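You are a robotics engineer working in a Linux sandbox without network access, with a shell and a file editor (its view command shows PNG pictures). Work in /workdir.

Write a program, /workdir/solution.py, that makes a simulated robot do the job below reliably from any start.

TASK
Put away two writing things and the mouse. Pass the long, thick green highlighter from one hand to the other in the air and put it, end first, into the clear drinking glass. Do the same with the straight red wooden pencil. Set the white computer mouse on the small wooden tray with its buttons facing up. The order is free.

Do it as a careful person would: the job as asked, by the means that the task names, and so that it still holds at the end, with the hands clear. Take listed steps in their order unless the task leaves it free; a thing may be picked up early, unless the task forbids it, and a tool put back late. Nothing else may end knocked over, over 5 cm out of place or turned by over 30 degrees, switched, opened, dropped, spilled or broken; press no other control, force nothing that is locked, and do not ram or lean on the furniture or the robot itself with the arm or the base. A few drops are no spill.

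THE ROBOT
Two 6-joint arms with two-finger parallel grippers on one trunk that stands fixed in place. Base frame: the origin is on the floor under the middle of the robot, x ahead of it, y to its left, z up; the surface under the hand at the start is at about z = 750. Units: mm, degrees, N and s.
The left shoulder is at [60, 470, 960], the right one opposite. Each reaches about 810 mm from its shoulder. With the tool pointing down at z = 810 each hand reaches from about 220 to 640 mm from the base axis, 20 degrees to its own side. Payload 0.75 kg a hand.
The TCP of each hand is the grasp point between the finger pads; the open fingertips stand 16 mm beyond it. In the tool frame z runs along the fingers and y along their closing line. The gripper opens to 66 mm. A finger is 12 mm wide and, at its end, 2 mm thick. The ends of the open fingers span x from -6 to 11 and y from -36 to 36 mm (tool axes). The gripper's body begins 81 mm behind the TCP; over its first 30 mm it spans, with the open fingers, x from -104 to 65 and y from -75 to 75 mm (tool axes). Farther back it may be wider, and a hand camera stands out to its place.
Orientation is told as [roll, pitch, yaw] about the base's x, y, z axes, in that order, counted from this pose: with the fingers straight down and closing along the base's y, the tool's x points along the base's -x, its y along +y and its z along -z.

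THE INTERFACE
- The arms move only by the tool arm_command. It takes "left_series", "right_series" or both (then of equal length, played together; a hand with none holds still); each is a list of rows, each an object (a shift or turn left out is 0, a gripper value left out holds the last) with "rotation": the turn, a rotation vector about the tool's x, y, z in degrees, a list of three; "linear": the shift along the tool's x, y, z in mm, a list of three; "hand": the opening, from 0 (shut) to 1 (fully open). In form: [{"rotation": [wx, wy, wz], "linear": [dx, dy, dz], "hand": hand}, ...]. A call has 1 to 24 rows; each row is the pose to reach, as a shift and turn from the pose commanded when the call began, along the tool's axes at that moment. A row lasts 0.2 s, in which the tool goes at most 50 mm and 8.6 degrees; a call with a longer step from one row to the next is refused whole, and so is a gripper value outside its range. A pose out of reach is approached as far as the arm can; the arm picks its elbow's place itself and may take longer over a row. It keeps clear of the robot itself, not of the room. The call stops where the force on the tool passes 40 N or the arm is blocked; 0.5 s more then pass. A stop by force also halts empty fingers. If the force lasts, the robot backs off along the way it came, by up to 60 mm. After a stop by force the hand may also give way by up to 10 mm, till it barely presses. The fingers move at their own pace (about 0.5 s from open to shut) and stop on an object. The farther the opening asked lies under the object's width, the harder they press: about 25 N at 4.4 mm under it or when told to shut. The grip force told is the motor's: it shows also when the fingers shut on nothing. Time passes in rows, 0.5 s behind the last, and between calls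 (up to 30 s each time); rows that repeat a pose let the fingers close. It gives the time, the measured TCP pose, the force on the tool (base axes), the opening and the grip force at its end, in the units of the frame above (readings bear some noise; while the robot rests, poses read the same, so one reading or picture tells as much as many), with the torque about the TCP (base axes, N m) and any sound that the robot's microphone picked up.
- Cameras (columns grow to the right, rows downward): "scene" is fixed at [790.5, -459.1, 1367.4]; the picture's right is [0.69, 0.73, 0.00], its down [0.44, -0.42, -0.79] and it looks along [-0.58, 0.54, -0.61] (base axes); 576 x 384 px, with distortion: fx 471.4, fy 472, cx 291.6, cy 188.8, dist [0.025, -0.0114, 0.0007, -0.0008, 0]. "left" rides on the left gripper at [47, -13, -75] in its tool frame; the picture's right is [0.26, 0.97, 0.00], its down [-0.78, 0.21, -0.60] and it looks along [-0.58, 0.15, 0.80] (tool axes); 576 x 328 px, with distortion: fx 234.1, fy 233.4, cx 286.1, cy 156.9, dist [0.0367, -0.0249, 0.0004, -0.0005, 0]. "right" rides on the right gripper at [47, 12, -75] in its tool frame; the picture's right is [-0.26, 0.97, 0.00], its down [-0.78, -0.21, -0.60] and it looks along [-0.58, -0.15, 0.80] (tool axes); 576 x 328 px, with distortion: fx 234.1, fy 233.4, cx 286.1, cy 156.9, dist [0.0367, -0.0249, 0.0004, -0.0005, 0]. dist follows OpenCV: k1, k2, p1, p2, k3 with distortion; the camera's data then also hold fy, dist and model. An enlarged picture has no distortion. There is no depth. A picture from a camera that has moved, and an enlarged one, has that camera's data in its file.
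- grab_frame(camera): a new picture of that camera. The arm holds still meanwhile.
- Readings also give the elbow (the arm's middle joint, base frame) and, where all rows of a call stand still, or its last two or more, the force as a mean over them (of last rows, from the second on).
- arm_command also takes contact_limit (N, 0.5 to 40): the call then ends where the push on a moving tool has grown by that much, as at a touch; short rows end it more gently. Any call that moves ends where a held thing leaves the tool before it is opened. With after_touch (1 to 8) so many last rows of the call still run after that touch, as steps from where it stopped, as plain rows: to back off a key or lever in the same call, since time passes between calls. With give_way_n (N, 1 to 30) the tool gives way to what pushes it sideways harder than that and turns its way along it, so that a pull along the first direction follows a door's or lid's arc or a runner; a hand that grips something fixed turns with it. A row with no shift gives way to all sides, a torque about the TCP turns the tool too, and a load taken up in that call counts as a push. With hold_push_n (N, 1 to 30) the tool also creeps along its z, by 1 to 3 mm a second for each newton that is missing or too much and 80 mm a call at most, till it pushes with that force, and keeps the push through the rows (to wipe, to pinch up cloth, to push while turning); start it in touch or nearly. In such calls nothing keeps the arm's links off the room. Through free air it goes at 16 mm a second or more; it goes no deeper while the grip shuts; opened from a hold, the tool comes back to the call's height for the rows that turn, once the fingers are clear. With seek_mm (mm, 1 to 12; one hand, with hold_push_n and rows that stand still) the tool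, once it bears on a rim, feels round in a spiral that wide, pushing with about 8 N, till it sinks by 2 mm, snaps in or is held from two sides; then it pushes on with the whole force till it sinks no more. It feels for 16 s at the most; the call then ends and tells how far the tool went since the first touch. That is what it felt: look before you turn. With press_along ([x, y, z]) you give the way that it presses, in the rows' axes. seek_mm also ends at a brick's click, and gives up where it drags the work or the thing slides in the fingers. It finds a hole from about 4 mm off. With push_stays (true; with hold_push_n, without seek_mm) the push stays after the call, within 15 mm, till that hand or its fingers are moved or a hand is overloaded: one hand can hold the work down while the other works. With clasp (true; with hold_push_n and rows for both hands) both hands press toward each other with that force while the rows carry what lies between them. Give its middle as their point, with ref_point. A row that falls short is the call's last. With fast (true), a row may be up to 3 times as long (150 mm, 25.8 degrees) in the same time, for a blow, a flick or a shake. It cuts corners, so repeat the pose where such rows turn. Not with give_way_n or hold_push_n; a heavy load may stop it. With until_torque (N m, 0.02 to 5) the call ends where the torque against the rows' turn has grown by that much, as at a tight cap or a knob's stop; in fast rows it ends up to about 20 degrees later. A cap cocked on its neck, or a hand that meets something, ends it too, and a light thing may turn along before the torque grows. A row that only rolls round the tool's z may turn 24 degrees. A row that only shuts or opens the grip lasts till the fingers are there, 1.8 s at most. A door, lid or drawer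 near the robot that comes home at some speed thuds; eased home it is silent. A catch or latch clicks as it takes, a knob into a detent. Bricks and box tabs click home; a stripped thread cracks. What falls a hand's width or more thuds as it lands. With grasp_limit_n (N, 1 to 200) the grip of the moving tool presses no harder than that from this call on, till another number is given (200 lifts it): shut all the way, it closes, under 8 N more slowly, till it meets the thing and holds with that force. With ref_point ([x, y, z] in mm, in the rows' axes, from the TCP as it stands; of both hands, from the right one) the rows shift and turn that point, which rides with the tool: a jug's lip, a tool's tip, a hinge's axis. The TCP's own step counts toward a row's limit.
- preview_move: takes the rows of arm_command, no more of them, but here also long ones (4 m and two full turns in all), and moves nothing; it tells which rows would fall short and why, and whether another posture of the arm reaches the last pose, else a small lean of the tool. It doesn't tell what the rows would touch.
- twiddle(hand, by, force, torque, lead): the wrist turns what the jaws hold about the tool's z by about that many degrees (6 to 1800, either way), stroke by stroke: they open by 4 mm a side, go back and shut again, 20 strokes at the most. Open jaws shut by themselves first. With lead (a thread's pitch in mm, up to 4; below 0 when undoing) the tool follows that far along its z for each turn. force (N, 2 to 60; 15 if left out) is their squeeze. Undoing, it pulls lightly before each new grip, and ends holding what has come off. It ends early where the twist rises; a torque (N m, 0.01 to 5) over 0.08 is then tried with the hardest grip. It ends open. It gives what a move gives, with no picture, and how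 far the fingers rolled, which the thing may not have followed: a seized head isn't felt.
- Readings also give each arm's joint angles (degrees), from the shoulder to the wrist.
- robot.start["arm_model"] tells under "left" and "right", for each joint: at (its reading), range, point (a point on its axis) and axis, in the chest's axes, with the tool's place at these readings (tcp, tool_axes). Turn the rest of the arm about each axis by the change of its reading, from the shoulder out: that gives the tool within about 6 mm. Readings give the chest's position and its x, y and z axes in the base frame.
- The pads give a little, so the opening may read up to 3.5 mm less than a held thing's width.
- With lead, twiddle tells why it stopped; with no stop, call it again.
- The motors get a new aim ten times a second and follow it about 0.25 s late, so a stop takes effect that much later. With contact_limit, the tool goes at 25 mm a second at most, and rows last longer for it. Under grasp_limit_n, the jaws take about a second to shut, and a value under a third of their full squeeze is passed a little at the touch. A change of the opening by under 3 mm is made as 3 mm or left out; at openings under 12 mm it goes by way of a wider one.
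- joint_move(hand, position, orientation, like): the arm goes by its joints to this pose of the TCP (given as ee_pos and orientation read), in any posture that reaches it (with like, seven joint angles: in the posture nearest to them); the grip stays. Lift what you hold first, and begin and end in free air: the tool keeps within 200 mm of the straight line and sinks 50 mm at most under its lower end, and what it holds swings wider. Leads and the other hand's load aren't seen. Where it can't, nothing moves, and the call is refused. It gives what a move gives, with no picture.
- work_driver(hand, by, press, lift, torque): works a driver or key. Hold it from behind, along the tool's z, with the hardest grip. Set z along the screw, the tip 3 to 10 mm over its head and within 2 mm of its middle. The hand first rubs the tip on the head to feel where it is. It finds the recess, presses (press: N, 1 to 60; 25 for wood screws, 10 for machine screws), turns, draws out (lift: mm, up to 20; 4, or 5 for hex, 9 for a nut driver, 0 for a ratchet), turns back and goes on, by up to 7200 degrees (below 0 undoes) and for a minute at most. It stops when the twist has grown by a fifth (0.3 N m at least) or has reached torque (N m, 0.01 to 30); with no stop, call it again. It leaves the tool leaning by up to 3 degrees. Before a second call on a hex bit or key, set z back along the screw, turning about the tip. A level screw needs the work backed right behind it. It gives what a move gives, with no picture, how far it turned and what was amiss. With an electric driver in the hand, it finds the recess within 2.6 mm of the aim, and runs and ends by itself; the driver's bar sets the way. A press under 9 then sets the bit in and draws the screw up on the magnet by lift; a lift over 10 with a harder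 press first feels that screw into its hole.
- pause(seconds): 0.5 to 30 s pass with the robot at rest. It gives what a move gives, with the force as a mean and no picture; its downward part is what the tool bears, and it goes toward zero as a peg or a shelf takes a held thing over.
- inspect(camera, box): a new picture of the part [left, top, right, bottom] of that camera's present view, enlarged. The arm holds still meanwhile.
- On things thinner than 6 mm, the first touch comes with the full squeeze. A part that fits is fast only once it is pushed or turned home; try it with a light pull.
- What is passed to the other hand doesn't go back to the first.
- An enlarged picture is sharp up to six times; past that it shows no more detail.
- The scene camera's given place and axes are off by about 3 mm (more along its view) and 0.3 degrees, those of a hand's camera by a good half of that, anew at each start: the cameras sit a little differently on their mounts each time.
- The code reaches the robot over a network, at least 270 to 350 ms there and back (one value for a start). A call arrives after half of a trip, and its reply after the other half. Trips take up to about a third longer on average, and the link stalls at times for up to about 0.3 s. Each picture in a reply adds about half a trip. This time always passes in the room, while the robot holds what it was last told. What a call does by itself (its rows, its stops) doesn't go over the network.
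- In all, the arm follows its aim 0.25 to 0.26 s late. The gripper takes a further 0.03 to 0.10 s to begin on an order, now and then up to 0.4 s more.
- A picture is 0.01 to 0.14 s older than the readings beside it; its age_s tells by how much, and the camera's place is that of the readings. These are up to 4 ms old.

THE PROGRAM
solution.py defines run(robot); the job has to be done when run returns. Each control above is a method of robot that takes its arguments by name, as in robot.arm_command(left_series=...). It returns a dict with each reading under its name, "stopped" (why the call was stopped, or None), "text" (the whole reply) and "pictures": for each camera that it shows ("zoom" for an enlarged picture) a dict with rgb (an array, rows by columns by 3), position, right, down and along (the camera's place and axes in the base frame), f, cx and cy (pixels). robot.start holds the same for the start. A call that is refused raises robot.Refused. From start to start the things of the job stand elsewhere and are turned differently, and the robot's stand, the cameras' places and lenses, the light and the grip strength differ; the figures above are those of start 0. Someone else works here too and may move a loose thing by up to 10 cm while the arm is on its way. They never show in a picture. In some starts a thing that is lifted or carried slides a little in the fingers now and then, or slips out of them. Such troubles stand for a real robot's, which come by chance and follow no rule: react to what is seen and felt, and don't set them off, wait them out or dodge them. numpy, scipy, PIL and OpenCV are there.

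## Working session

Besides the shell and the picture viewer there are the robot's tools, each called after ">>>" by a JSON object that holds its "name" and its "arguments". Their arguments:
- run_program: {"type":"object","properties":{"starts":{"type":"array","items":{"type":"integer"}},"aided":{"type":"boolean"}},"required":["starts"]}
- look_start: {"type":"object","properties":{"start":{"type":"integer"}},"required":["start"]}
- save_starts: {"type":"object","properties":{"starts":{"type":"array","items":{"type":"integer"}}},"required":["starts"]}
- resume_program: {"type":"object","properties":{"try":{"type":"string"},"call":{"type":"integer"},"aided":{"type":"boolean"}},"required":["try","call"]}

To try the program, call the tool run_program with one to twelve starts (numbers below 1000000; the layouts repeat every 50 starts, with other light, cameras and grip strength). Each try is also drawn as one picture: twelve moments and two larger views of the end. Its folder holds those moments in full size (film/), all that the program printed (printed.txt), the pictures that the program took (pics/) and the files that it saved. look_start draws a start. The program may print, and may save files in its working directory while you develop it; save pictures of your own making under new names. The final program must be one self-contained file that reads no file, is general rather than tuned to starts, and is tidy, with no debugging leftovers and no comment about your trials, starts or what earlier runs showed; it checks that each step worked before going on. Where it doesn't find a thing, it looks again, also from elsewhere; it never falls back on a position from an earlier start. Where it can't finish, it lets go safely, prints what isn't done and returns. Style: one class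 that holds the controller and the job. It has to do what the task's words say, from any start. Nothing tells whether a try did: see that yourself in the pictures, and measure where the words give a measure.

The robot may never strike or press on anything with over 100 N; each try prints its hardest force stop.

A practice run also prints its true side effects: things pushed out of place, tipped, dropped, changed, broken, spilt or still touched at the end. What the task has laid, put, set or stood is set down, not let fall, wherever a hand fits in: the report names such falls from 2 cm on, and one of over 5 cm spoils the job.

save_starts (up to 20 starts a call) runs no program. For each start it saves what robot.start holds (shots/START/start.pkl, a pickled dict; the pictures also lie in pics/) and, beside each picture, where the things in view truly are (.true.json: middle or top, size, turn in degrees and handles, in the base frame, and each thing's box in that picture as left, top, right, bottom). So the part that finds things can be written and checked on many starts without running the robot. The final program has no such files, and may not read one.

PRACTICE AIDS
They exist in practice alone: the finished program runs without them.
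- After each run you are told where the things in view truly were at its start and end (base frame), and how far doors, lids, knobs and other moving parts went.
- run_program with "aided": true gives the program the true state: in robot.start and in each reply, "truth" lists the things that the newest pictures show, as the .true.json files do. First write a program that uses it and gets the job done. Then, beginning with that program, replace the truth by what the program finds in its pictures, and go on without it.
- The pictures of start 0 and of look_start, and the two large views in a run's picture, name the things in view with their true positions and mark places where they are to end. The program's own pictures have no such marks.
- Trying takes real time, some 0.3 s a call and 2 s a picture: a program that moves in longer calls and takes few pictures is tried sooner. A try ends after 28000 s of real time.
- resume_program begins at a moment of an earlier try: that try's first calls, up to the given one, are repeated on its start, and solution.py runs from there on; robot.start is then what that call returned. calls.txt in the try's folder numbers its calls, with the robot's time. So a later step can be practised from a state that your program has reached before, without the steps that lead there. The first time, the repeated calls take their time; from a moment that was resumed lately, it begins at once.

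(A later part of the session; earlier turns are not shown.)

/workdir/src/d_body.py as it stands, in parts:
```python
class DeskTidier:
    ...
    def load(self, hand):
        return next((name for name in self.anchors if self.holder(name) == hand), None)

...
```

```bash
cd /workdir; sed -n 330,420p src/g_job.py
```

```text
        mouth = low + (high - low) * (GLASS_TOP - low[2]) / (high[2] - low[2])
        return max(norm(low[:2]), norm(mouth[:2])) < TOP_BORE + 4

    def seen_home(self, name, view):
        self.anchors.pop(name, None)
        self.loosen(HOMES[name], NUDGED)
        self.absorb(view, self.anchors)
        spread = SEATED if name == "mouse" else LEANING
        return self.adopt(view, name, self.home_poses(name), spread, least_sight=0.4) and self.is_home(name)

    def check_home(self, name, camera):
        """Counts a thing as done only if a picture shows it resting in its place. Looks from several sides."""
        home = HOMES[name]
        self.done.discard(name)

        def views():
            yield self.view_of(camera, home)
            for each in HANDS:
                self.park(each)
            yield self.view_of("scene", home)
            nearest = min(HANDS, key=lambda each: norm(self.arms[each].shoulder - self.spot(home)))
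            for aside in (0, 35, -35):
                yield self.survey(nearest, self.spot(home) + (0, 0, 40), aside, 60)

        if home not in self.anchors or not any(self.seen_home(name, view) for view in views()):
            self.anchors.pop(name, None)
            raise RuntimeError(f"the {name} is not seen at the {home}")
        self.done.add(name)

    def back_away(self, hand):
        """Takes a hand without a load away from the things; it first lets go of whatever it has shut on."""
        if self.reading[hand + "_grip_force"] > 3:
            self.grip(hand, self.width(hand) + 12)
        if norm(self.spot(hand) - self.parking(hand)[:3, 3]) > 40:
            if not self.attempt(self.slide, hand, self.pose(hand) @ frame((0, 0, -BACK_OFF))):
                self.withdraw(hand, BACK_OFF)

    def recover(self, name):
        """Clears the free hands away. A thing that was lost near its place may have come to rest in it."""
        free = [hand for hand in HANDS if not self.load(hand)]
        for step, hand in itertools.product((self.back_away, self.park), free):
            self.attempt(step, hand)
        if {name, HOMES[name]} <= set(self.anchors) and len(free) == 2 and (name == "mouse" or name in self.takers):
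            if norm((self.spot(name) - self.spot(HOMES[name]))[:2]) < (90 if name in PENS else 40):
                self.attempt(self.check_home, name, "scene")

    def attempt(self, step, *arguments):
        """Runs a step, and tells whether it went through."""
        try:
            step(*arguments)
            return True
        except (RuntimeError, self.robot.Refused) as trouble:
            print(trouble)
            return False

    def put_away(self, name):
        """Tries till the thing is in its place. If it won't go there, it is set down on the table."""
        for tried in range(ATTEMPTS):
            if name in self.done:
                return
            self.variety = 4 * (tried > 1)
            if not (self.attempt(self.put_mouse) if name == "mouse" else self.attempt(self.put_pen, name)):
                self.recover(name)
        for _ in range(ATTEMPTS):
            if self.holder(name) and not self.attempt(self.set_aside, name):
                self.recover(name)

    def work(self):
        """Puts the things away, looks them over, and makes up for what is amiss."""
        self.attempt(self.prepare)
        for _ in range(2):
            for name in HOMES:
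                if not any(map(self.load, HANDS)):
                    self.put_away(name)
            for hand in HANDS:
                if not self.attempt(self.park, hand) and not self.load(hand):
                    self.attempt(self.back_away, hand)
            for name in sorted(self.done):
                self.attempt(self.check_home, name, "scene")
            if len(self.done) == len(HOMES):
                return print("All three things are put away.")
        print("Not done: " + ", ".join(name for name in HOMES if name not in self.done))


def run(robot):
    DeskTidier(robot).work()
```

```bash
cd /workdir; cat src/a_geometry.py; cat src/d_body.py
```

```text
"""Puts the mouse on the tray, and passes the highlighter and the pencil into the glass.

One Gaussian belief holds what is not known exactly: the offsets of the joints and the cameras,
and where the things lie on the table or sit in the fingers. Each picture refines it by fitting
the things' edges. Poses are 4 x 4 frames; lengths are in mm and angles in degrees.
"""
import itertools
from functools import partial
from types import SimpleNamespace as Record

import cv2
import numpy as np
from numpy.linalg import inv, norm
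from scipy.ndimage import gaussian_filter1d
from scipy.spatial import ConvexHull
from scipy.spatial.distance import cdist
from scipy.spatial.transform import Rotation

HANDS = ("left", "right")
JOINTS = [0, 1, 3, 4, 5, 6]  # the real joints among the seven readings
TABLE = 750.0
FULL_OPENING = 66.0
FINGERTIP = 16.0  # how far the fingers reach beyond the TCP
DOWN = np.diag([-1.0, 1.0, -1.0])  # the tool's axes at roll = pitch = yaw = 0


# ---------------------------------------------------------------- geometry

def turn(*vector):
    return cv2.Rodrigues(np.radians(np.array(vector, float)))[0]


def frame(origin=(0, 0, 0), axes=np.eye(3)):
    pose = np.eye(4)
    pose[:3, :3], pose[:3, 3] = axes, origin
    return pose


def nudge(six):
    """The frame of a shift and a rotation vector."""
    return frame(six[:3], turn(*six[3:]))


def between(start, end):
    """The shift and rotation vector, in the start's axes, that lead to the end."""
    step = inv(start) @ end
    return np.r_[step[:3, 3], Rotation.from_matrix(step[:3, :3]).as_rotvec(degrees=True)]


def place(pose, points):
    return np.asarray(points, float) @ pose[:3, :3].T + pose[:3, 3]


def heading(vector):
    return np.degrees(np.arctan2(vector[1], vector[0]))


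def direction(azimuth, elevation=0):
    return turn(0, 0, azimuth) @ turn(0, -elevation, 0)[:, 0]


def raised(pose, height):
    return frame((0, 0, height)) @ pose


def other(hand):
    return HANDS[1 - HANDS.index(hand)]


def block(xs, ys, zs):
    return np.array(list(itertools.product(xs, ys, zs)), float)


def ring(x, radius, count=24):
    """A closed circle round the x axis."""
    angle = np.linspace(0, 2 * np.pi, count + 1)
    return np.c_[np.full(count + 1, x), radius * np.cos(angle), radius * np.sin(angle)]


def solid(corners):
    """A convex body: its corners, its face planes and points along its edges."""
    hull = ConvexHull(corners)
    sides = np.unique(np.sort(np.vstack([hull.simplices[:, pair] for pair in ([0, 1], [1, 2], [2, 0])])), axis=0)
    cloud = np.vstack([np.linspace(a, b, 2 + int(norm(a - b) / 45)) for a, b in hull.points[sides]])
    return Record(corners=hull.points[hull.vertices], planes=np.unique(hull.equations.round(4), axis=0),
                  cloud=np.unique(cloud.round(1), axis=0))


def outside(body, points):
    """How far, at least, each point lies outside a convex solid."""
    return (points @ body.planes[:, :3].T + body.planes[:, 3]).max(-1)


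def screened(body, eye, points, margin):
    """Whether the grown solid stands between the eye and each point."""
    height = body.planes[:, :3] @ eye + body.planes[:, 3] - margin
    rate = (points - eye) @ body.planes[:, :3].T + 1e-9
    crossing = -height / rate
    return np.where(rate < 0, crossing, 0).max(1).clip(0) < np.where(rate > 0, crossing, 1).min(1).clip(None, 1)


class DeskTidier:
    """Controls both arms and does the job."""

    def __init__(self, robot):
        self.robot = robot
        self.rng = np.random.default_rng(0)
        self.arms = {hand: self.model_arm(hand) for hand in HANDS}
        self.slots, spreads = {}, []
        for key, spread in [("scene", SCENE_ERROR), *((name, LYING) for name in THINGS),
                            *(((hand, part), spread) for hand in HANDS for part, spread in ARM_ERRORS.items())]:
            self.slots[key] = slice(len(spreads), len(spreads) + 6)
            spreads += spread
        self.mean, self.cov = np.zeros(len(spreads)), np.diag(np.square(spreads))
        self.anchors = {}  # the things whose place is known
        self.takers = {}   # the hand that each pen has been passed to
        self.done = set()
        self.losses = dict.fromkeys(THINGS, 0)  # how often each thing was searched for in vain
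        self.variety = 0   # a random cost on each option, so that a plan that keeps failing gives way to another
        self.inland = 400  # an x that lies well on the table: amid the things, once they are seen
        self.overview = develop(robot.start["pictures"]["scene"])
        self.note(robot.start)

    # ------------------------------------------------------------ the robot's body

    def model_arm(self, hand):
        start = self.robot.start
        model = start["arm_model"][hand]
        chest = frame(start["chest position"], np.transpose(start["chest axes"]))
        points = place(chest, model["point"])[JOINTS]
        axes = np.array(model["axis"])[JOINTS] @ chest[:3, :3].T
        axes /= norm(axes, axis=1, keepdims=True)
        links = []
        for near, far, width in ((1, 2, 55), (2, 4, 40)):
            along = points[far] - points[near]
            across = np.cross(axes[1], along) / norm(along)
            box = block((0, 1), (-width, width), (-width, width)) @ np.array([along, across, axes[1]])
            links.append(solid(points[near] + box))
        lens = develop(start["pictures"][hand]).pose
        return Record(
            points=points, axes=axes, links=links, shoulder=points[1],
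            zero=np.array(model["at"])[JOINTS], limits=np.array(model["range"])[JOINTS].T,
            home=chest @ frame(model["tcp"], Rotation.from_matrix(np.transpose(model["tool_axes"])).as_matrix()),
            mount=inv(self.read_pose(start, hand)) @ lens, q=None,
            command=self.read_pose(start, hand), aim=np.array(start[hand + "_joint angles"])[JOINTS],
            sure=False, drive=np.zeros(6))

    @staticmethod
    def read_pose(reply, hand):
        axes = Rotation.from_euler("xyz", reply[hand + "_orientation"], degrees=True).as_matrix()
        return frame(reply[hand + "_ee_pos"], axes @ DOWN)

    def chain(self, hand, q):
        """The tool's pose, each joint's screw (velocity at the origin, spin; per degree) and each link's motion."""
        arm, motion = self.arms[hand], np.eye(4)
        motions = []
        for point, axis, angle in zip(arm.points, arm.axes, q - arm.zero):
            spin = turn(*axis * angle)
            motion = motion @ frame(point - spin @ point, spin)
            motions.append(motion)
        motions = np.array(motions)
        axes = np.einsum("kij,kj->ki", motions[:, :3, :3], arm.axes)
        points = np.einsum("kij,kj->ki", motions[:, :3, :3], arm.points) + motions[:, :3, 3]
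        return motion @ arm.home, np.radians(np.c_[np.cross(points, axes), axes].T), motions

    def invert(self, hand, pose, q):
        """The joint angles near q that give the pose, or None."""
        q = np.array(q, float)
        weight = np.array([1, 1, 1, 200, 200, 200])
        for _ in range(25):
            now, screws, _ = self.chain(hand, q)
            error = np.r_[pose[:3, 3] - now[:3, 3], Rotation.from_matrix(pose[:3, :3] @ now[:3, :3].T).as_rotvec()]
            error *= weight
            if norm(error) < 0.03:
                return q
            slope = np.vstack([screws[:3] + np.cross(screws[3:].T, now[:3, 3]).T, screws[3:]]) * weight[:, None]
            step = np.linalg.solve(slope.T @ slope + 0.003 * np.eye(6), slope.T @ error)
            q += step / max(1, np.abs(step).max() / 30)
            q[2] = max(q[2], self.arms[hand].limits[0, 2])
        return None

    def note(self, reply):
        """Takes in the readings of a reply."""
        self.reading = reply
        for hand in HANDS:
            self.note_pose(hand, self.read_pose(reply, hand), np.array(reply[hand + "_joint angles"])[JOINTS])
        return reply

    def note_pose(self, hand, pose, rough):
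        """Sharpens the joint angles by the pose. What is known of the arm's play fades as it moves."""
        arm = self.arms[hand]
        q = self.invert(hand, pose, rough)
        q = rough if q is None or np.abs(q - rough).max() > 3 else q
        if arm.q is not None:
            self.fade((hand, "play"), np.exp(-norm(q - arm.q) / 30), ARM_ERRORS["play"])
        arm.q = q

    def width(self, hand):
        return self.reading[hand + "_grip_width"]

    def solids(self, hand, q, width):
        """The fingers and the other convex parts of an arm, each with its pose."""
        tool, _, motions = self.chain(hand, q + self.mean[self.slots[hand, "joints"]])
        tool = tool @ nudge(self.mean[self.slots[hand, "play"]])
        return ([(tool @ frame((0, side * width / 2, 0)), body) for side, body in FINGERS.items()]
                + [(tool, body) for body in PALM] + list(zip(motions[1:3], self.arms[hand].links)))

    # ------------------------------------------------------------ the belief

    def remember(self):
        return self.mean.copy(), self.cov.copy(), self.anchors.copy()

    def restore(self, belief):
        self.mean, self.cov, self.anchors = (part.copy() for part in belief)

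    def fade(self, key, share, spread):
        """Keeps a share of what is known about one part of the state; the rest returns to the given spread."""
        slot = self.slots[key]
        self.mean[slot] *= share
        self.cov[slot] *= share
        self.cov[:, slot] *= share
        self.cov[slot, slot] += (1 - share ** 2) * np.diag(np.square(spread))

    def loosen(self, name, spread):
        self.cov[self.slots[name], self.slots[name]] += np.diag(np.square(spread))

    def lay(self, name, pose, spread=LYING):
        """From now on the thing is believed to rest at about this pose."""
        self.anchors[name] = Record(hand=None, pivot=pose, rest=np.eye(4))
        self.fade(name, 0, spread)

    def resting(self, name, pose):
        """The pose and the spread for a thing that has come down about here: on the table, or partly on another."""
        pose = lying(name, pose)
        plan = place(pose, THINGS[name].cloud)[:, :2]
        for each in self.anchors if name in HOMES else ():
            under = self.cloud(each)
            if each != name and under[:, 2].max() < TABLE + 35 and cdist(plan, under[:, :2]).min() < 7:
                return raised(pose, 8), np.multiply(PROPPED, [1, 1, 1, 0.01 if name in PENS else 1, 1, 1])
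        return pose, LYING

    def attach(self, name, in_tool, spread, hand):
        """From now on the thing is believed to ride with the hand; it may turn about the pads."""
        self.anchors[name] = Record(hand=hand, pivot=frame(PAD), rest=frame(-PAD) @ in_tool)
        self.fade(name, 0, spread)

    def bend(self, pose, slopes, key, state):
        """Applies one part of the state to a frame, and notes how the frame moves with it."""
        slot, bent = self.slots[key], pose @ nudge(state[self.slots[key]])
        spins = np.radians(pose[:3, :3])
        slopes[:, slot] = np.block([[pose[:3, :3], np.cross(bent[:3, 3], spins.T).T], [np.zeros((3, 3)), spins]])
        return bent, slopes

    def locate(self, name, state):
        """The true pose of a hand or a thing, and its screw for each entry of the state."""
        slopes = np.zeros((6, len(self.mean)))
        if name in HANDS:
            slot = self.slots[name, "joints"]
            tool, slopes[:, slot], _ = self.chain(name, self.arms[name].q + state[slot])
            return self.bend(tool, slopes, (name, "play"), state)
        anchor = self.anchors[name]
        parent, slopes = self.locate(anchor.hand, state) if anchor.hand else (np.eye(4), slopes)
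        pose, slopes = self.bend(parent @ anchor.pivot, slopes, name, state)
        return pose @ anchor.rest, slopes

    def locate_camera(self, view, state):
        if view.camera == "scene":
            return self.bend(view.pose, np.zeros((6, len(self.mean))), "scene", state)
        tool, slopes = self.locate(view.camera, state)
        return self.bend(tool @ self.arms[view.camera].mount, slopes, (view.camera, "lens"), state)

    def pose(self, name):
        return self.locate(name, self.mean)[0]

    def spot(self, name):
        return self.pose(name)[:3, 3]

    def cloud(self, name):
        return place(self.pose(name), THINGS[name].cloud)

    def holder(self, name):
        return self.anchors[name].hand if name in self.anchors else None

    def load(self, hand):
        return next((name for name in self.anchors if self.holder(name) == hand), None)

    def in_tool(self, name):
        return inv(self.pose(self.holder(name))) @ self.pose(name)

    def hidden(self, camera, eye, name, points, screens=OPAQUE):
        """Which of the thing's points, in the base frame, the robot or one of these things hides from a camera."""
        bodies = []
        for hand in HANDS:
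            parts = self.solids(hand, self.arms[hand].q, self.width(hand))
            bodies += parts[:2] if hand == camera else parts
        bodies += [(self.pose(each), OPAQUE[each]) for each in screens if each != name and each in self.anchors]
        covered = np.zeros(len(points), bool)
        for pose, body in bodies:
            own_eye, own_points = place(inv(pose), eye), place(inv(pose), points)
            covered |= screened(body, own_eye, own_points, 1 + 0.006 * norm(own_eye - body.corners.mean(0)))
        return covered

    def edges_in_view(self, view, names, state):
        """The visible edges of the named things or hands, and how they shift in the picture with the state."""
        camera, camera_slopes = self.locate_camera(view, state)
        found = []
        for index, name in enumerate(names):
            pose, slopes = self.locate(name, state)
            edges = finger_edges(self.width(name)) if name in HANDS else THINGS[name].edges
            for edge in edges:
                points, normals = trace(view, inv(camera) @ pose, edge)
                points = place(pose, points)
                if len(points) and name not in HANDS:
                    shows = ~self.hidden(view.camera, camera[:3, 3], name, points)
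                    points, normals = points[shows], normals[shows]
                if len(points) < 3:
                    continue
                seen = place(inv(camera), points)
                sideways = normals * view.focal / seen[:, 2:]
                pull = np.c_[sideways, -(sideways * seen[:, :2]).sum(1) / seen[:, 2]] @ camera[:3, :3].T
                scale = view.focal[0] / seen[:, 2].mean()
                swell = np.zeros((len(points), len(names)))
                swell[:, index] = (0.4 + 0.2 * scale) * (edge.kind != "line")
                found.append(Record(
                    name=name, edge=edge, where=pixels(view, seen), normals=normals, scale=scale, swell=swell,
                    slopes=np.c_[pull, np.cross(points, pull)] @ (slopes - camera_slopes)))
        return found

    def match(self, view, names):
        """Fits the belief to a picture without adopting the result. Tells how well each thing is borne out."""
        root, size = np.linalg.cholesky(self.cov), len(self.mean)
        state, reach = np.zeros(size + len(names)), None  # whitened; the tail swells each thing's outline
        for stage in range(5):
            edges = self.edges_in_view(view, names, self.mean + root @ state[:size])
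            if not edges:
                return Record(support={}, score=0, surprise=0, edges=[])
            slopes = np.vstack([np.c_[e.slopes @ root, e.swell] for e in edges])
            least = 3 + max(e.scale for e in edges)
            reach = int(np.clip(2.5 * norm(slopes, axis=1).max() if stage == 0 else reach / 2.5, least, 70))
            blur = np.clip(reach / 14, 0.8, 3)
            evidence = np.vstack([
                edge_evidence(view, e.edge, e.where + (e.swell @ state[size:])[:, None] * e.normals,
                              e.normals, reach, blur, e.scale) for e in edges])
            counts = np.concatenate([[len(e.where)] * len(e.where) for e in edges])
            noise = np.concatenate([[0.5 + 0.25 * e.scale] * len(e.where) for e in edges])
            step = np.zeros_like(state)
            if stage < 3:
                step = best_shift(slopes, 4 / np.sqrt(counts), evidence, state, reach, self.rng)
            offsets = np.linspace(-reach, reach, evidence.shape[1])
            for _ in range(4):
                window = np.exp(-0.5 * ((offsets - (slopes @ step)[:, None]) / (blur + noise[:, None])) ** 2)
                votes = (evidence / (1 - evidence)) ** 3 * window
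                measured = votes @ offsets / (votes.sum(1) + 1e-9)
                quality = (evidence * window).max(1) * np.exp(-0.1 * ((measured - slopes @ step) / noise) ** 2)
                weights = quality ** 2 / noise ** 2 / np.maximum(1, counts / 12)
                precision = np.eye(len(state)) + slopes.T @ (slopes * weights[:, None])
                step = np.linalg.solve(precision, slopes.T @ (weights * measured) - state)
            state = state + step
        for edge, good in zip(edges, np.split(quality, np.cumsum([len(e.where) for e in edges]))):
            edge.quality = good
        support = {}
        for name in {e.name for e in edges}:
            own = [e.quality for e in edges if e.name == name]
            if sum(map(len, own)) >= 15:
                support[name] = np.average([np.mean(q > 0.3) for q in own], weights=[len(q) ** 0.5 for q in own])
        cov = root @ inv(precision)[:size, :size] @ root.T
        return Record(mean=self.mean + root @ state[:size], cov=(cov + cov.T) / 2, support=support, edges=edges,
                      surprise=state[:size] @ state[:size], score=quality @ (4 / np.sqrt(counts)) - 0.5 * state @ state)

    def absorb(self, view, names, searches=1):
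        """Refines the belief by those of the named things that the picture bears out, and returns them."""
        names = list(names)
        while names:
            fit = max((self.match(view, names) for _ in range(searches)), key=lambda fit: fit.score)
            names = [name for name in names if name in fit.support]
            weakest = min(names, key=fit.support.get, default=None)
            if names and fit.support[weakest] >= GOOD_SUPPORT and fit.surprise < MOST_SURPRISE:
                self.mean, self.cov = fit.mean, fit.cov
                return names
            names = [name for name in names if name != weakest]
        return []
```

```bash
cd /workdir; cat src/c_pictures.py; cat dev/tedge.py; cat dev/caltest.py | head -70; cat dev/tail.py
```

```text
# ---------------------------------------------------------------- pictures

def blurred(image, sigma):
    return cv2.GaussianBlur(image, (0, 0), sigma)


def gradient(image):
    return np.stack(np.gradient(image, axis=(0, 1)), -1)


def develop(picture):
    """Takes the distortion out of a picture and splits it into the shades that the things stand out in."""
    focal = np.array([picture["f"], picture.get("fy", picture["f"])])
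    centre = np.array([picture["cx"], picture["cy"]])
    rgb = np.asarray(picture["rgb"], np.float32)
    if picture.get("dist") is not None:
        lens = np.array([[focal[0], 0, centre[0]], [0, focal[1], centre[1]], [0, 0, 1]])
        grid = cv2.initUndistortRectifyMap(lens, np.array(picture["dist"]), None, lens, rgb.shape[1::-1], cv2.CV_32FC1)
        rgb = cv2.remap(rgb, *grid, cv2.INTER_CUBIC, borderMode=cv2.BORDER_REPLICATE).clip(0)
    rgb = blurred(rgb, 0.7)
    grey = rgb.mean(2)
    rgb /= np.median(rgb[grey >= np.percentile(grey, 70)], 0) + 1
    red, green, blue = rgb.transpose(2, 0, 1)
    grey = rgb.mean(2)
    dark = -np.log(grey + 0.08)
    shades = {
        "green": 3 * (green - np.maximum(red, blue)) / (green + red + 0.3),
        "red": 2 * (red - green) / (red + green + 0.3),
        "brown": 3 * (red - blue) / (red + blue + 0.3),
        "blue": blurred(30 * (blue - (red + green) / 2) / (grey + 0.5), 1).clip(-1, 1.5),
        "white": np.float32((grey > 0.35) & (np.ptp(rgb, axis=2) < 0.2 * grey + 0.03)),
        "dark": dark,
        "light": 2.5 * grey.clip(0, 1.15),
        "thread": 6 * cv2.morphologyEx(dark, cv2.MORPH_TOPHAT, np.ones((7, 7), np.uint8)),
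    }
    axes = Rotation.from_matrix(np.c_[picture["right"], picture["down"], picture["along"]]).as_matrix()
    return Record(shades=shades, focal=focal, centre=centre, size=np.array(grey.shape[::-1]),
                  pose=frame(picture["position"], axes))


def pixels(view, points):
    """Where points that are given in the camera's axes show."""
    return points[..., :2] / np.maximum(points[..., 2:], 5) * view.focal + view.centre


def sample(image, where):
    where = where.astype(np.float32)
    return cv2.remap(image, where[..., 0], where[..., 1], cv2.INTER_LINEAR, borderMode=cv2.BORDER_REPLICATE)


def trace(view, pose, edge):
    """Points along an edge of a thing at this pose before the camera, and the edge's normals in the picture."""
    points = edge.points
    flat = pixels(view, place(pose, points))
    if edge.kind == "outline":
        order = cv2.convexHull(flat.astype(np.float32), returnPoints=False)[:, 0]
        points, flat = points[np.r_[order, order[0]]], flat[np.r_[order, order[0]]]
    steps = np.diff(flat, axis=0)
    lengths = norm(steps, axis=1) + 1e-9
    ends = np.r_[0, np.cumsum(lengths)]
    marks = np.arange(0.5, ends[-1], max(1.0, ends[-1] / 1500))
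    piece = np.searchsorted(ends, marks) - 1
    points = points[piece] + np.diff(points, axis=0)[piece] * ((marks - ends[piece]) / lengths[piece])[:, None]
    normals = steps[piece, ::-1] * [1, -1] / lengths[piece, None]
    seen = place(pose, points)
    shows = (seen[:, 2] > 25) & (np.abs(pixels(view, seen) - view.size / 2) < view.size / 2 - 5).all(1)
    if edge.kind == "outline":
        shows &= (points[:, 0] > edge.span[0]) & (points[:, 0] < edge.span[1])
    elif edge.core is not None:
        facing = seen - place(pose, edge.core)
        shows &= (facing * seen).sum(1) < -0.42 * norm(facing, axis=1) * norm(seen, axis=1)
    keep = np.flatnonzero(shows)
    keep = keep[::max(1, round(np.sqrt(len(keep)) / 5))]
    return points[keep], normals[keep]


def edge_evidence(view, edge, where, normals, reach, blur, scale):
    """From 0 to 1: how much the picture looks like the edge, each half pixel along the normals."""
    offsets = np.arange(-2 * (reach + 12), 2 * (reach + 12) + 1) / 2
    rays = where[:, None] + offsets[:, None] * normals[:, None]
    sideways = normals[:, None, ::-1] * [-1, 1]
    strength = 0
    for shade in edge.shades:
        profile = sum(sample(view.shades[shade], rays + s * sideways) for s in (-1.2, 0, 1.2)) / 3
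        if edge.kind == "line":
            profile = gaussian_filter1d(profile, blur + 0.3 * edge.width * scale)
            flank = int(min(3 + 2 * blur + 1.4 * edge.width * scale, 20))
            peak = profile - np.maximum(np.roll(profile, flank, 1), np.roll(profile, -flank, 1))
            answer = peak * (1 + blur) * (2 + 4 / edge.width)
        else:
            answer = -gaussian_filter1d(profile, 2 * blur, order=1) * (blur + 1) * 7.5
        strength = strength + answer[:, 24:-24].clip(0)
    return strength / (strength + 0.5)


def best_shift(slopes, weights, evidence, start, reach, rng):
    """Searches the whitened state for the step that lays the most edge points on evidence."""
    _, gains, ways = np.linalg.svd(slopes * np.sqrt(weights / weights.sum())[:, None], full_matrices=False)
    count = max(1, np.count_nonzero(gains > 0.05))
    ways, spread = ways[:count], 1 / np.sqrt(1 + (4 * gains[:count] / reach) ** 2)
    effect, known, rows = ways @ slopes.T, ways @ start, np.arange(len(slopes))

    def best(steps):
        column = np.rint(2 * (steps @ effect + reach)).astype(int).clip(0, evidence.shape[1] - 1)
        return steps[np.argmax(evidence[rows, column] @ weights - 0.5 * ((known + steps) ** 2).sum(1))]

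    step = np.zeros(count)
    for size in (1.3, 1, 0.5, 0.25):
        step = best(step + np.vstack([np.zeros(count), rng.normal(size=(800, count)) * spread * size]))
    for way in list(np.diag(spread)) * 2:
        step = best(step + np.linspace(-3, 3, 49)[:, None] * way)
    return step @ ways


def plan_evidence(view, where, shade):
    """How much each of these places looks like a piece of an outline, for 16 ways that the outline may face."""
    ways = [direction(22.5 * k)[:2] for k in range(16)]
    plan = sample(view.shades[shade], where)
    plan = 3 * blurred(plan, 1) if shade == "blue" else 1.5 * blurred((plan - 0.1).clip(0), 0.8)
    plan -= blurred(plan, 5)
    if shade == "thread":
        return np.array([np.tanh(3 * plan)] * len(ways))
    slope = gradient(plan)
    evidence = np.array([np.tanh(-10 * slope @ way) for way in ways])
    if shade == "blue":  # a white thing's tint is faint, so the shadow round its foot counts as well
        curvature = gradient(gradient(blurred(sample(view.shades["dark"], where), 1.5)))
        evidence += [np.tanh(-150 * curvature @ way @ way) for way in ways]
    return evidence


def outline_scores(evidence, length, width, power):
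    """For each inner cell of the plan: the mean evidence along an outline round it at its best turn, and that turn."""
    curve = oval(length, width, power, 20000)
    run = np.r_[0, np.cumsum(norm(np.diff(curve, axis=0), axis=1))]
    picks = np.searchsorted(run, np.linspace(0, run[-1], 49)[:-1] + 1).clip(1)
    points, normals = curve[picks], (curve[picks] - curve[picks - 1])[:, ::-1] * [1, -1]
    rows, columns = np.subtract(evidence.shape[1:], 2 * PLAN_MARGIN)
    yaws = np.arange(0, 180, 180 if length == width else 3 if width < 20 else 6)
    scores = np.zeros((len(yaws), rows, columns), np.float32)
    for score, yaw in zip(scores, yaws):
        spin = turn(0, 0, yaw)[:2, :2].T
        for (i, j), normal in zip(np.rint(points @ spin / PLAN_CELL).astype(int) + PLAN_MARGIN, normals @ spin):
            score += evidence[round(heading(normal) / 22.5) % 16, i:i + rows, j:j + columns]
    return scores.max(0) / len(points), yaws[scores.argmax(0)]


def patches(view, camera, thing):
    """Yields the places on the table, the likeliest first, where the picture has an outline like the thing's."""
    shades, height, *shape = thing.patch
    xs, ys = np.arange(40, 840, PLAN_CELL), np.arange(-660, 660, PLAN_CELL)
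    inner = slice(PLAN_MARGIN, -PLAN_MARGIN)
    seen = place(inv(camera), block(xs, ys, [TABLE + height])).reshape(len(xs), len(ys), 3)
    where = pixels(view, seen)
    inside = (seen[..., 2] > 25) & (np.abs(where - view.size / 2) < view.size / 2).all(2)
    for shade in shades.split():
        score, yaw = outline_scores(np.float32(plan_evidence(view, where, shade) * inside), *shape)
        if "white" in shades:
            score *= 5 * (blurred(sample(view.shades["white"], where) * inside, 6)[inner, inner] - 0.8).clip(0)
        for _ in range(4):
            i, j = np.unravel_index(score.argmax(), score.shape)
            if score[i, j] > 0.15:
                yield frame((xs[inner][i], ys[inner][j], TABLE + thing.lift), turn(0, 0, yaw[i, j]))
            score[max(i - 20, 0):i + 21, max(j - 20, 0):j + 21] = 0


exec(open('dev/caltest.py').read().split("def make")[0])
for d in sorted(glob.glob('shots/*'),key=lambda d:int(d[6:])):
    st=pickle.load(open(d+'/start.pkl','rb')); v=develop(st['pictures']['scene'])
    T=json.load(open(glob.glob(d+'/pics/*scene.true.json')[0])); T=T if isinstance(T,list) else T.get('things',T)
    P={t['name']:t.get('centre') or t.get('middle') for t in T}
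    xs=np.arange(120,420,4); ys=np.arange(-350,351,20)
    w=pixels(v,place(inv(v.pose),block(xs,ys,[TABLE])).reshape(len(xs),len(ys),3))
    light=sample(v.shades['light'],w); prof=np.percentile(light,70,axis=1)
    j=np.argmax(prof[3:]-prof[:-3]); e=xs[j]+6
    names=['highlighter','pencil','drinking glass','computer mouse','wooden tray']
    X=[P[n][0] for n in names if n in P]
    print(d,'edge',e,'step %.2f %.2f'%(prof[j],prof[j+3]),'mean-edge %.0f min %.0f max %.0f'%(np.mean(X)-e,min(X)-e,max(X)-e),{n[:6]:round(P[n][0]-e) for n in ('sponge','cassette','recorder stop key') if n in P})
import os; os.environ['OMP_NUM_THREADS']='1'; os.environ['OPENBLAS_NUM_THREADS']='1'
import sys,glob,json,pickle,copy,time,numpy as np
from PIL import Image
from multiprocessing import Pool
exec(''.join(open(f).read() for f in sorted(glob.glob('/workdir/src/[a-g]_*.py'))))
cv2.setNumThreads(1)
np.set_printoptions(suppress=True, precision=1, linewidth=220)
def load_pic(f):
    p=json.load(open(f[:-4]+'.json')); p['rgb']=np.array(Image.open(f).convert('RGB')); return p
def make(c,seed):
    job=DeskTidier.__new__(DeskTidier); vars(job).update(copy.deepcopy(c['state'])); job.reading=c['reading']; job.rng=np.random.default_rng(seed); return job
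def view_of(c):
    v=develop(load_pic(c['file'])); v.camera=c['hand']; return v
def first(a):
    f,k=a; cs=pickle.load(open(f,'rb'))[k:k+6]; c=cs[0]; v=view_of(c); out=[]
    for seed in range(5):
        job=make(c,seed); t=time.process_time(); fit=job.match(v,[*job.anchors,c['hand']])
        out.append((round(fit.score),sum(x>GOOD_SUPPORT for n,x in fit.support.items() if n not in HANDS),len(fit.support)-1))
    return os.path.basename(f)[:-4],c['hand'],out,[len([n for n in c['result'] if n not in HANDS]) for c in cs],cs[-1]['after'][job.slots[c['hand'],'joints']],round(time.process_time()-t,2)
if __name__=='__main__':
    fs=sorted(glob.glob('/workdir/cases/cal/*.pkl'))
    with Pool(2) as p: r=p.map(first,[(f,k) for f in fs for k in (0,6)])
    for x in r:
        s=[o[0] for o in x[2]]
        if max(s)-min(s)>12 or min(o[1] for o in x[2])<2 or sum(x[3])<10: print(*x)
    J=np.array([x[4] for x in r]); print(J.std(0),np.abs(J).max(0),len(r))


# ======== development only ========
import pickle, time, traceback
np.set_printoptions(suppress=True, precision=1, linewidth=220)
_NAME={'highlighter':'highlighter','pencil':'pencil','drinking glass':'glass','computer mouse':'mouse','wooden tray':'tray'}
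class _Tap:
    def __init__(s, r): s.r=r; s.start=r.start; s.Refused=r.Refused; s.n=0; s.log=[('start',{},r.start)]; s.truth={}; s.t=0
    def __getattr__(s, k):
        def f(**kw):
            s.n+=1; rep=getattr(s.r,k)(**kw); s.t=rep.get('time',s.t)
            s.log.append((k,kw,{a:b for a,b in rep.items() if a!='pictures'}))
            for t in rep.get('truth') or []:
                if t['name'] in _NAME: s.truth[_NAME[t['name']]]=t
            if rep.get('stopped'): _say('STOP',rep['stopped'])
            return rep
        return f
_L=open('dbg.txt','w'); _S=Record(tap=None,depth=0)
def _say(*a): print('[%d %.0fs]'%(_S.tap.n,_S.tap.t),*a,file=_L,flush=True)
def _wrap(name, after):
    if not hasattr(DeskTidier,name): return
    f=getattr(DeskTidier,name)
    def g(self,*a,**k):
        t=time.process_time()
        try: r=f(self,*a,**k)
        except Exception as e: _say('  !!',name,[x for x in a if isinstance(x,str)],e); raise
        after(self,r,time.process_time()-t,*a,**k); return r
    setattr(DeskTidier,name,g)
def _moved(tag):
    def g(s,r,t,hand,pose,*a,**k):
        _say(tag,hand,pose[:3,3],'miss',(s.spot(hand)-pose[:3,3]),between(pose,s.pose(hand))[3:],'q',s.arms[hand].q.round().astype(int),'w',s.width(hand),'F',s.reading[hand+'_ft_force'],'cpu %.1f'%t)
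    return g
for _n in ('travel','slide'): _wrap(_n,_moved(_n))
_wrap('send',lambda s,r,t,hand,aims: None)
_wrap('grip',lambda s,r,t,h,w:_say('grip',h,w,'->',s.width(h),s.reading[h+'_grip_force']))
_develop=develop
def develop(p):
    v=_develop(p); v.rgb=p['rgb']; v.first=None
    if p.get('dist') is not None: v.rgb=cv2.undistort(p['rgb'],np.array([[v.focal[0],0,v.centre[0]],[0,v.focal[1],v.centre[1]],[0,0,1]]),np.array(p['dist']))
    return v
def _matched(s,f,t,v,names):
    if v.first is None or (list(names)==v.names and f.score>v.first.score):
        v.first=f; v.names=list(names); im=v.rgb[:,:,::-1].copy()
        for e in f.edges:
            for u,q in zip(e.where,e.quality): cv2.circle(im,(int(u[0]*8),int(u[1]*8)),6,(255,255,0) if q>.3 else (0,0,255),-1,cv2.LINE_AA,3)
        cv2.imwrite('fit_%03d.jpg'%_S.tap.n,im)
_wrap('match',_matched)
_absorb=DeskTidier.absorb
def absorb(s,v,names,**k):
    names=list(names); rel=lambda n:place(inv(s.pose(v.camera)) if v.camera in HANDS else np.eye(4),s.spot(n))
    b={n:rel(n) for n in names if n not in HANDS}; v.first=None; r=_absorb(s,v,names,**k); f=v.first
    _say('  see',v.camera,'sur %.0f'%f.surprise if f else '',' '.join('%s %.2f%s'%(n[:4],x,'' if n in HANDS else str(rel(n)-b[n]) if n in r else ' REJ') for n,x in sorted(f.support.items())) if f else '')
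    for n in r:
        if n in s.anchors and s.holder(n):
            p=s.in_tool(n); t=_S.tap.truth.get(n)
            _say('     held',n[:4],p[:3,3],'ang %.1f'%np.degrees(np.arctan2(p[2,0],p[0,0])),('map-truth',s.spot(n)+s.pose(n)[:3,2]*10.5*(n=='mouse')-t['centre']) if t else '')
    return r
DeskTidier.absorb=absorb
_wrap('adopt',lambda s,r,t,v,n,g,*a,**k:_say('  adopt',n,v.camera,r,'HOME' if k else '',g[0][:3,3],'sup %.2f'%v.first.support.get(n,0),(s.spot(n),s.pose(n)[:3,0].round(2).tolist()) if r else ''))
_wrap('prepare',lambda s,r,t:_say('CAL',[(s.mean[s.slots[h,'joints']],s.mean[s.slots[h,'lens']][:3]) for h in HANDS],{n[:4]:s.spot(n)[:2] for n in s.anchors},'cpu %.0f'%t))
for _n in ('pick','hand_over','insert','set_aside','recover','find','put_mouse','check_home','verify','plan_meeting','plan_grasp'):
    _wrap(_n,lambda s,r,t,*a,_n=_n,**k:_n=='verify' or _say('DONE',_n,[x for x in a if isinstance(x,str)],'cpu %.0f'%t))
_wrap('take',lambda s,r,t,n,h,*a:_say('  attach',n,h,s.in_tool(n)[:3,3],s.in_tool(n)[:3,0].round(2).tolist()))
def run(robot):
    _S.tap=_Tap(robot)
    try:
        job=DeskTidier(_S.tap); job.work()
    except Exception:
        _say(traceback.format_exc()); print(traceback.format_exc()[-600:])
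    pickle.dump(_S.tap.log,open('log.pkl','wb'))
```

```bash
cd /workdir; cp -r src dev/src032; nproc; cat > dev/lay.py <<'EOF'
exec(open('dev/caltest.py').read().split("def make")[0])
NAME={'highlighter':'highlighter','pencil':'pencil','drinking glass':'glass','computer mouse':'mouse','wooden tray':'tray'}
def layout(n):
    d='shots/%d'%n
    T=json.load(open(glob.glob(d+'/pics/*scene.true.json')[0])); T=T if isinstance(T,list) else T.get('things',T)
    return T
if __name__=='__main__':
    for n in range(30):
        T=layout(n)
        print(n,' '.join('%s(%d,%d,%s)'%(t['name'][:5],*(t.get('centre') or t.get('middle') or t.get('top'))[:2],round(t.get('yaw',0))) for t in T if 'key' not in t['name']))
    print(json.dumps(layout(0))[:2500])
EOF
python3 dev/lay.py
```

```text
2
0 highl(488,143,-95) drink(486,5,-67) penci(346,182,11) compu(313,28,44) woode(390,-161,4) menu (300,61,0) scrol(293,48,0) main (281,42,0) casse(565,200,-87) patch(531,307,-11)
1 highl(346,266,4) drink(393,-76,66) penci(377,142,-174) compu(386,39,-112) woode(368,-214,155) menu (411,14,0) main (421,39,0) spong(590,-200,0) casse(565,200,-87) patch(531,307,-11)
2 highl(402,285,62) drink(498,-43,159) penci(331,182,-4) compu(455,87,85) woode(341,-195,-131) main (421,77,0) scrol(427,90,0) menu (424,103,0) spong(590,-200,0) casse(565,200,-87) patch(531,307,-11) recha(700,10,-90)
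3 highl(529,159,-67) drink(566,-43,-140) penci(437,98,114) compu(369,-75,12) woode(424,-246,-162) scrol(363,-48,0) main (349,-46,0) menu (375,-40,0) patch(581,207,-11) casse(615,100,-87) patch(593,329,0) spong(640,-300,0)
4 highl(468,123,59) drink(512,-99,110) penci(408,163,-90) compu(299,16,68) woode(329,-159,-42) main (264,16,0) scrol(273,26,0) menu (274,40,0) spong(590,-250,0) casse(565,150,-87) patch(531,257,-11)
5 highl(448,79,-137) drink(506,-60,-67) penci(311,240,116) compu(350,-16,3) woode(438,-267,4) scrol(349,12,0) main (335,16,0) menu (362,17,0) spong(590,-250,0) patch(531,257,-11) casse(565,150,-87)
6 highl(500,137,-81) drink(531,-4,138) penci(377,206,-156) compu(367,-9,89) woode(432,-125,-176) main (334,-22,0) menu (334,5,0)
7 highl(491,195,151) drink(552,0,-20) penci(391,166,91) compu(418,-76,91) woode(411,-230,-52) menu (385,-64,0) scrol(390,-77,0) main (386,-90,0) patch(581,257,-11) casse(615,150,-87)
8 highl(478,310,-71) drink(493,-2,-71) penci(356,202,129) compu(372,-62,-167) woode(301,-220,-34) menu (367,-97,0) main (393,-91,0) patch(531,307,-11) casse(565,200,-87) patch(543,429,0) spong(590,-200,0)
9 highl(524,177,84) drink(535,-292,106) penci(441,143,111) compu(512,-103,121) woode(396,-250,56) menu (477,-108,0) patch(581,207,-11) casse(615,100,-87) main (491,-131,0) patch(593,329,0)
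10 highl(520,218,113) drink(569,-147,179) penci(355,112,-149) compu(441,-30,-72) woode(456,-230,-79) main (468,-7,0) menu (476,-33,0) patch(581,207,-11) casse(615,100,-87) patch(593,329,0)
11 highl(443,318,-131) drink(486,-229,-177) penci(291,179,101) compu(371,1,-20) woode(324,-243,-37) main (370,36,0) scrol(381,27,0) menu (395,27,0) casse(565,150,-87) patch(531,257,-11) patch(543,379,0)
12 highl(430,281,-139) drink(480,-209,-68) penci(344,122,-88) compu(371,-37,134) woode(328,-231,-113) main (357,-69,0) scrol(351,-57,0) menu (338,-50,0) patch(531,257,-11) casse(565,150,-87) spong(590,-250,0) patch(543,379,0)
13 highl(472,371,120) drink(483,-3,147) penci(340,243,170) compu(343,113,-127) woode(339,-128,42) menu (361,83,0) scrol(365,96,0) main (377,104,0) patch(531,307,-11) patch(543,429,0) recor(677,380,0)
14 highl(454,330,143) drink(489,-177,-8) penci(376,192,176) compu(428,68,132) woode(350,-148,-32) main (412,36,0) scrol(407,49,0) menu (395,56,0) casse(565,200,-87) patch(531,307,-11) spong(590,-200,0) patch(543,429,0)
15 highl(453,250,-4) drink(493,-58,-58) penci(320,114,-115) compu(310,-48,115) woode(400,-291,-74) main (286,-74,0) menu (275,-50,0) patch(531,207,-11) casse(565,100,-87) patch(543,329,0) recor(677,280,0)
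16 highl(457,36,-149) drink(460,-91,88) penci(295,133,91) compu(282,-77,-162) woode(390,-228,80) main (305,-104,0) menu (279,-112,0) casse(565,100,-87) patch(531,207,-11) patch(543,329,0) micro(676,125,-90)
17 highl(402,310,-97) drink(475,-184,-175) penci(285,257,-84) compu(452,49,101) woode(346,-72,-175) main (423,30,0) menu (417,56,0) patch(531,307,-11) casse(565,200,-87) patch(543,429,0) recor(677,380,0)
18 highl(471,235,74) drink(413,-153,-5) penci(309,104,-141) compu(314,-151,167) woode(360,-276,-11) casse(565,150,-87) menu (294,-180,0) main (320,-186,0) patch(531,257,-11) patch(543,379,0) micro(676,175,-90)
19 highl(466,146,-50) drink(531,-215,-107) penci(382,214,-96) compu(397,-5,-143) woode(381,-269,148) menu (406,-39,0) main (427,-23,0) spong(640,-300,0)
20 highl(447,237,-27) drink(471,-56,110) penci(277,283,104) compu(361,-5,0) woode(394,-281,-160) main (347,28,0) scrol(361,23,0) menu (374,28,0) patch(531,257,-11) casse(565,150,-87) patch(543,379,0)
21 highl(375,181,96) drink(486,5,-12) penci(316,203,-101) compu(291,-14,13) woode(460,-198,-42) menu (297,21,0) main (271,15,0) patch(531,257,-11) casse(565,150,-87) spong(590,-250,0) patch(543,379,0)
22 highl(490,137,-121) drink(561,-29,148) penci(418,308,44) compu(393,8,134) woode(403,-227,79) main (379,-24,0) scrol(373,-11,0) menu (360,-5,0) patch(581,257,-11) casse(615,150,-87) patch(593,379,0)
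23 highl(487,255,101) drink(568,-115,53) penci(383,251,-122) compu(447,-18,-25) woode(481,-256,27) main (448,17,0) menu (473,6,0) patch(581,257,-11) casse(615,150,-87)
24 highl(378,132,-99) drink(451,-45,93) penci(249,202,-135) compu(266,-76,-171) woode(263,-221,-28) main (285,-106,0) menu (258,-110,0) patch(481,207,-11) casse(515,100,-87) patch(493,329,0) spong(540,-300,0)
25 highl(444,106,-165) drink(486,-135,-51) penci(344,218,-150) compu(409,0,45) woode(335,-312,139) main (376,14,0) scrol(389,20,0) menu (395,32,0) spong(590,-300,0) patch(531,207,-11) casse(565,100,-87) recha(700,-90,-90)
26 highl(465,179,-30) drink(515,-126,-132) penci(421,31,-35) compu(377,-134,85) woode(415,-277,57) scrol(349,-131,0) main (343,-144,0) menu (346,-118,0) patch(581,207,-11) casse(615,100,-87) patch(593,329,0) spong(640,-300,0)
27 highl(487,197,-87) drink(526,-110,-1) penci(377,292,40) compu(377,78,-107) woode(373,-119,-131) main (412,81,0) scrol(404,70,0) menu (404,55,0) patch(581,307,-11) casse(615,200,-87) patch(593,429,0)
28 highl(435,89,-124) drink(486,-246,92) penci(300,252,-52) compu(351,-67,-28) woode(308,-215,29) main (354,-32,0) scrol(364,-42,0) menu (378,-44,0) casse(565,150,-87) spong(590,-250,0) patch(531,257,-11) micro(676,175,-90) recha(700,50,-90) recha(700,20,-90)
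29 highl(535,99,-15) drink(510,6,-63) penci(401,178,-130) compu(356,29,73) woode(438,-207,-103) main (321,26,0) scrol(329,37,0) menu (329,51,0) spong(640,-200,0)
[{"name": "highlighter", "centre": [488.0, 143.0, 758.0], "size": [122.0, 17.0, 17.0], "yaw": -95.0, "tilt": 0, "foot_top_z": [750.0, 767.0], "box": [396, 221, 441, 257]}, {"name": "drinking glass", "centre": [486.0, 5.0, 796.0], "size": [80.0, 78.0, 92.0], "yaw": -67.0, "tilt": 0, "foot_top_z": [750.0, 842.0], "box": [348, 224, 400, 296]}, {"name": "pencil", "centre": [346.0, 182.0, 754.0], "size": [172.0, 8.0, 8.0], "yaw": 11.0, "tilt": 0, "foot_top_z": [750.0, 758.0], "box": [334, 181, 410, 213]}, {"name": "computer mouse", "centre": [313.0, 28.0, 761.0], "size": [58.0, 112.0, 21.0], "yaw": 44.0, "tilt": 0, "foot_top_z": [750.0, 771.0], "box": [292, 204, 322, 243]}, {"name": "wooden tray", "centre": [390.0, -161.0, 756.0], "size": [120.0, 80.0, 12.0], "yaw": 4.0, "tilt": 0, "foot_top_z": [750.0, 762.0], "box": [214, 265, 301, 338]}, {"name": "menu mouse button", "centre": [300.0, 61.0, 761.0], "handles": [[299.0, 60.0, 768.0]], "moves": "slides", "axis": [0.0, 0.0, -1.0], "now": -0.0, "shut_open": [0.0, 1.0], "box": [307, 203, 321, 217]}, {"name": "scroll wheel", "centre": [293.0, 48.0, 763.0], "moves": "turns", "axis": [0.72, 0.7, 0.0], "pivot": [293.0, 48.0, 763.0], "now": -0.0, "shut_open": [0.0, 360.0]}, {"name": "main mouse button", "centre": [281.0, 42.0, 761.0], "handles": [[281.0, 43.0, 768.0]], "moves": "slides", "axis": [0.0, 0.0, -1.0], "now": -0.0, "shut_open": [0.0, 1.0], "box": [292, 203, 307, 217]}, {"name": "cassette", "centre": [565.0, 200.0, 756.0], "size": [100.0, 64.0, 12.0], "yaw": -87.0, "tilt": 0, "foot_top_z": [750.0, 762.0], "box": [441, 222, 500, 271]}, {"name": "patch lead plug", "centre":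 [531.0, 307.0, 755.0], "size": [10.0, 10.0, 36.0], "yaw": -11.0, "tilt": 90, "foot_top_z": [750.0, 760.0], "box": [477, 206, 491, 215]}, {"name": "recorder stop key", "centre": [605.0, 326.0, 806.0], "handles": [[605.0, 326.0, 809.0]], "moves": "slides", "axis": [0.0, 0.0, -1.0], "now": -0.0, "shut_open": [0.0, 3.0], "box": [521, 197, 543, 212]}, {"name": "recorder forward key", "centre": [605.0, 353.0, 806.0], "handles": [[605.0, 353.0, 809.0]], "moves": "slides", "axis": [0.0, 0.0, -1.0], "now": -0.0, "shut_open": [0.0, 3.0], "box": [529, 191, 549, 205]}, {"name": "recorder rewind key", "centre": [605.0, 380.0, 806.0], "handles": [[605.0, 380.0, 809.0]], "moves": "slides", "axis": [0.0, 0.0, -1.0], "now": -0.0, "shut_open": [0.0, 3.0], "box": [535, 186, 555, 199]}, {"name": "recorder play key", "centre": [605.0, 407.0, 806.0], "handles": [
```

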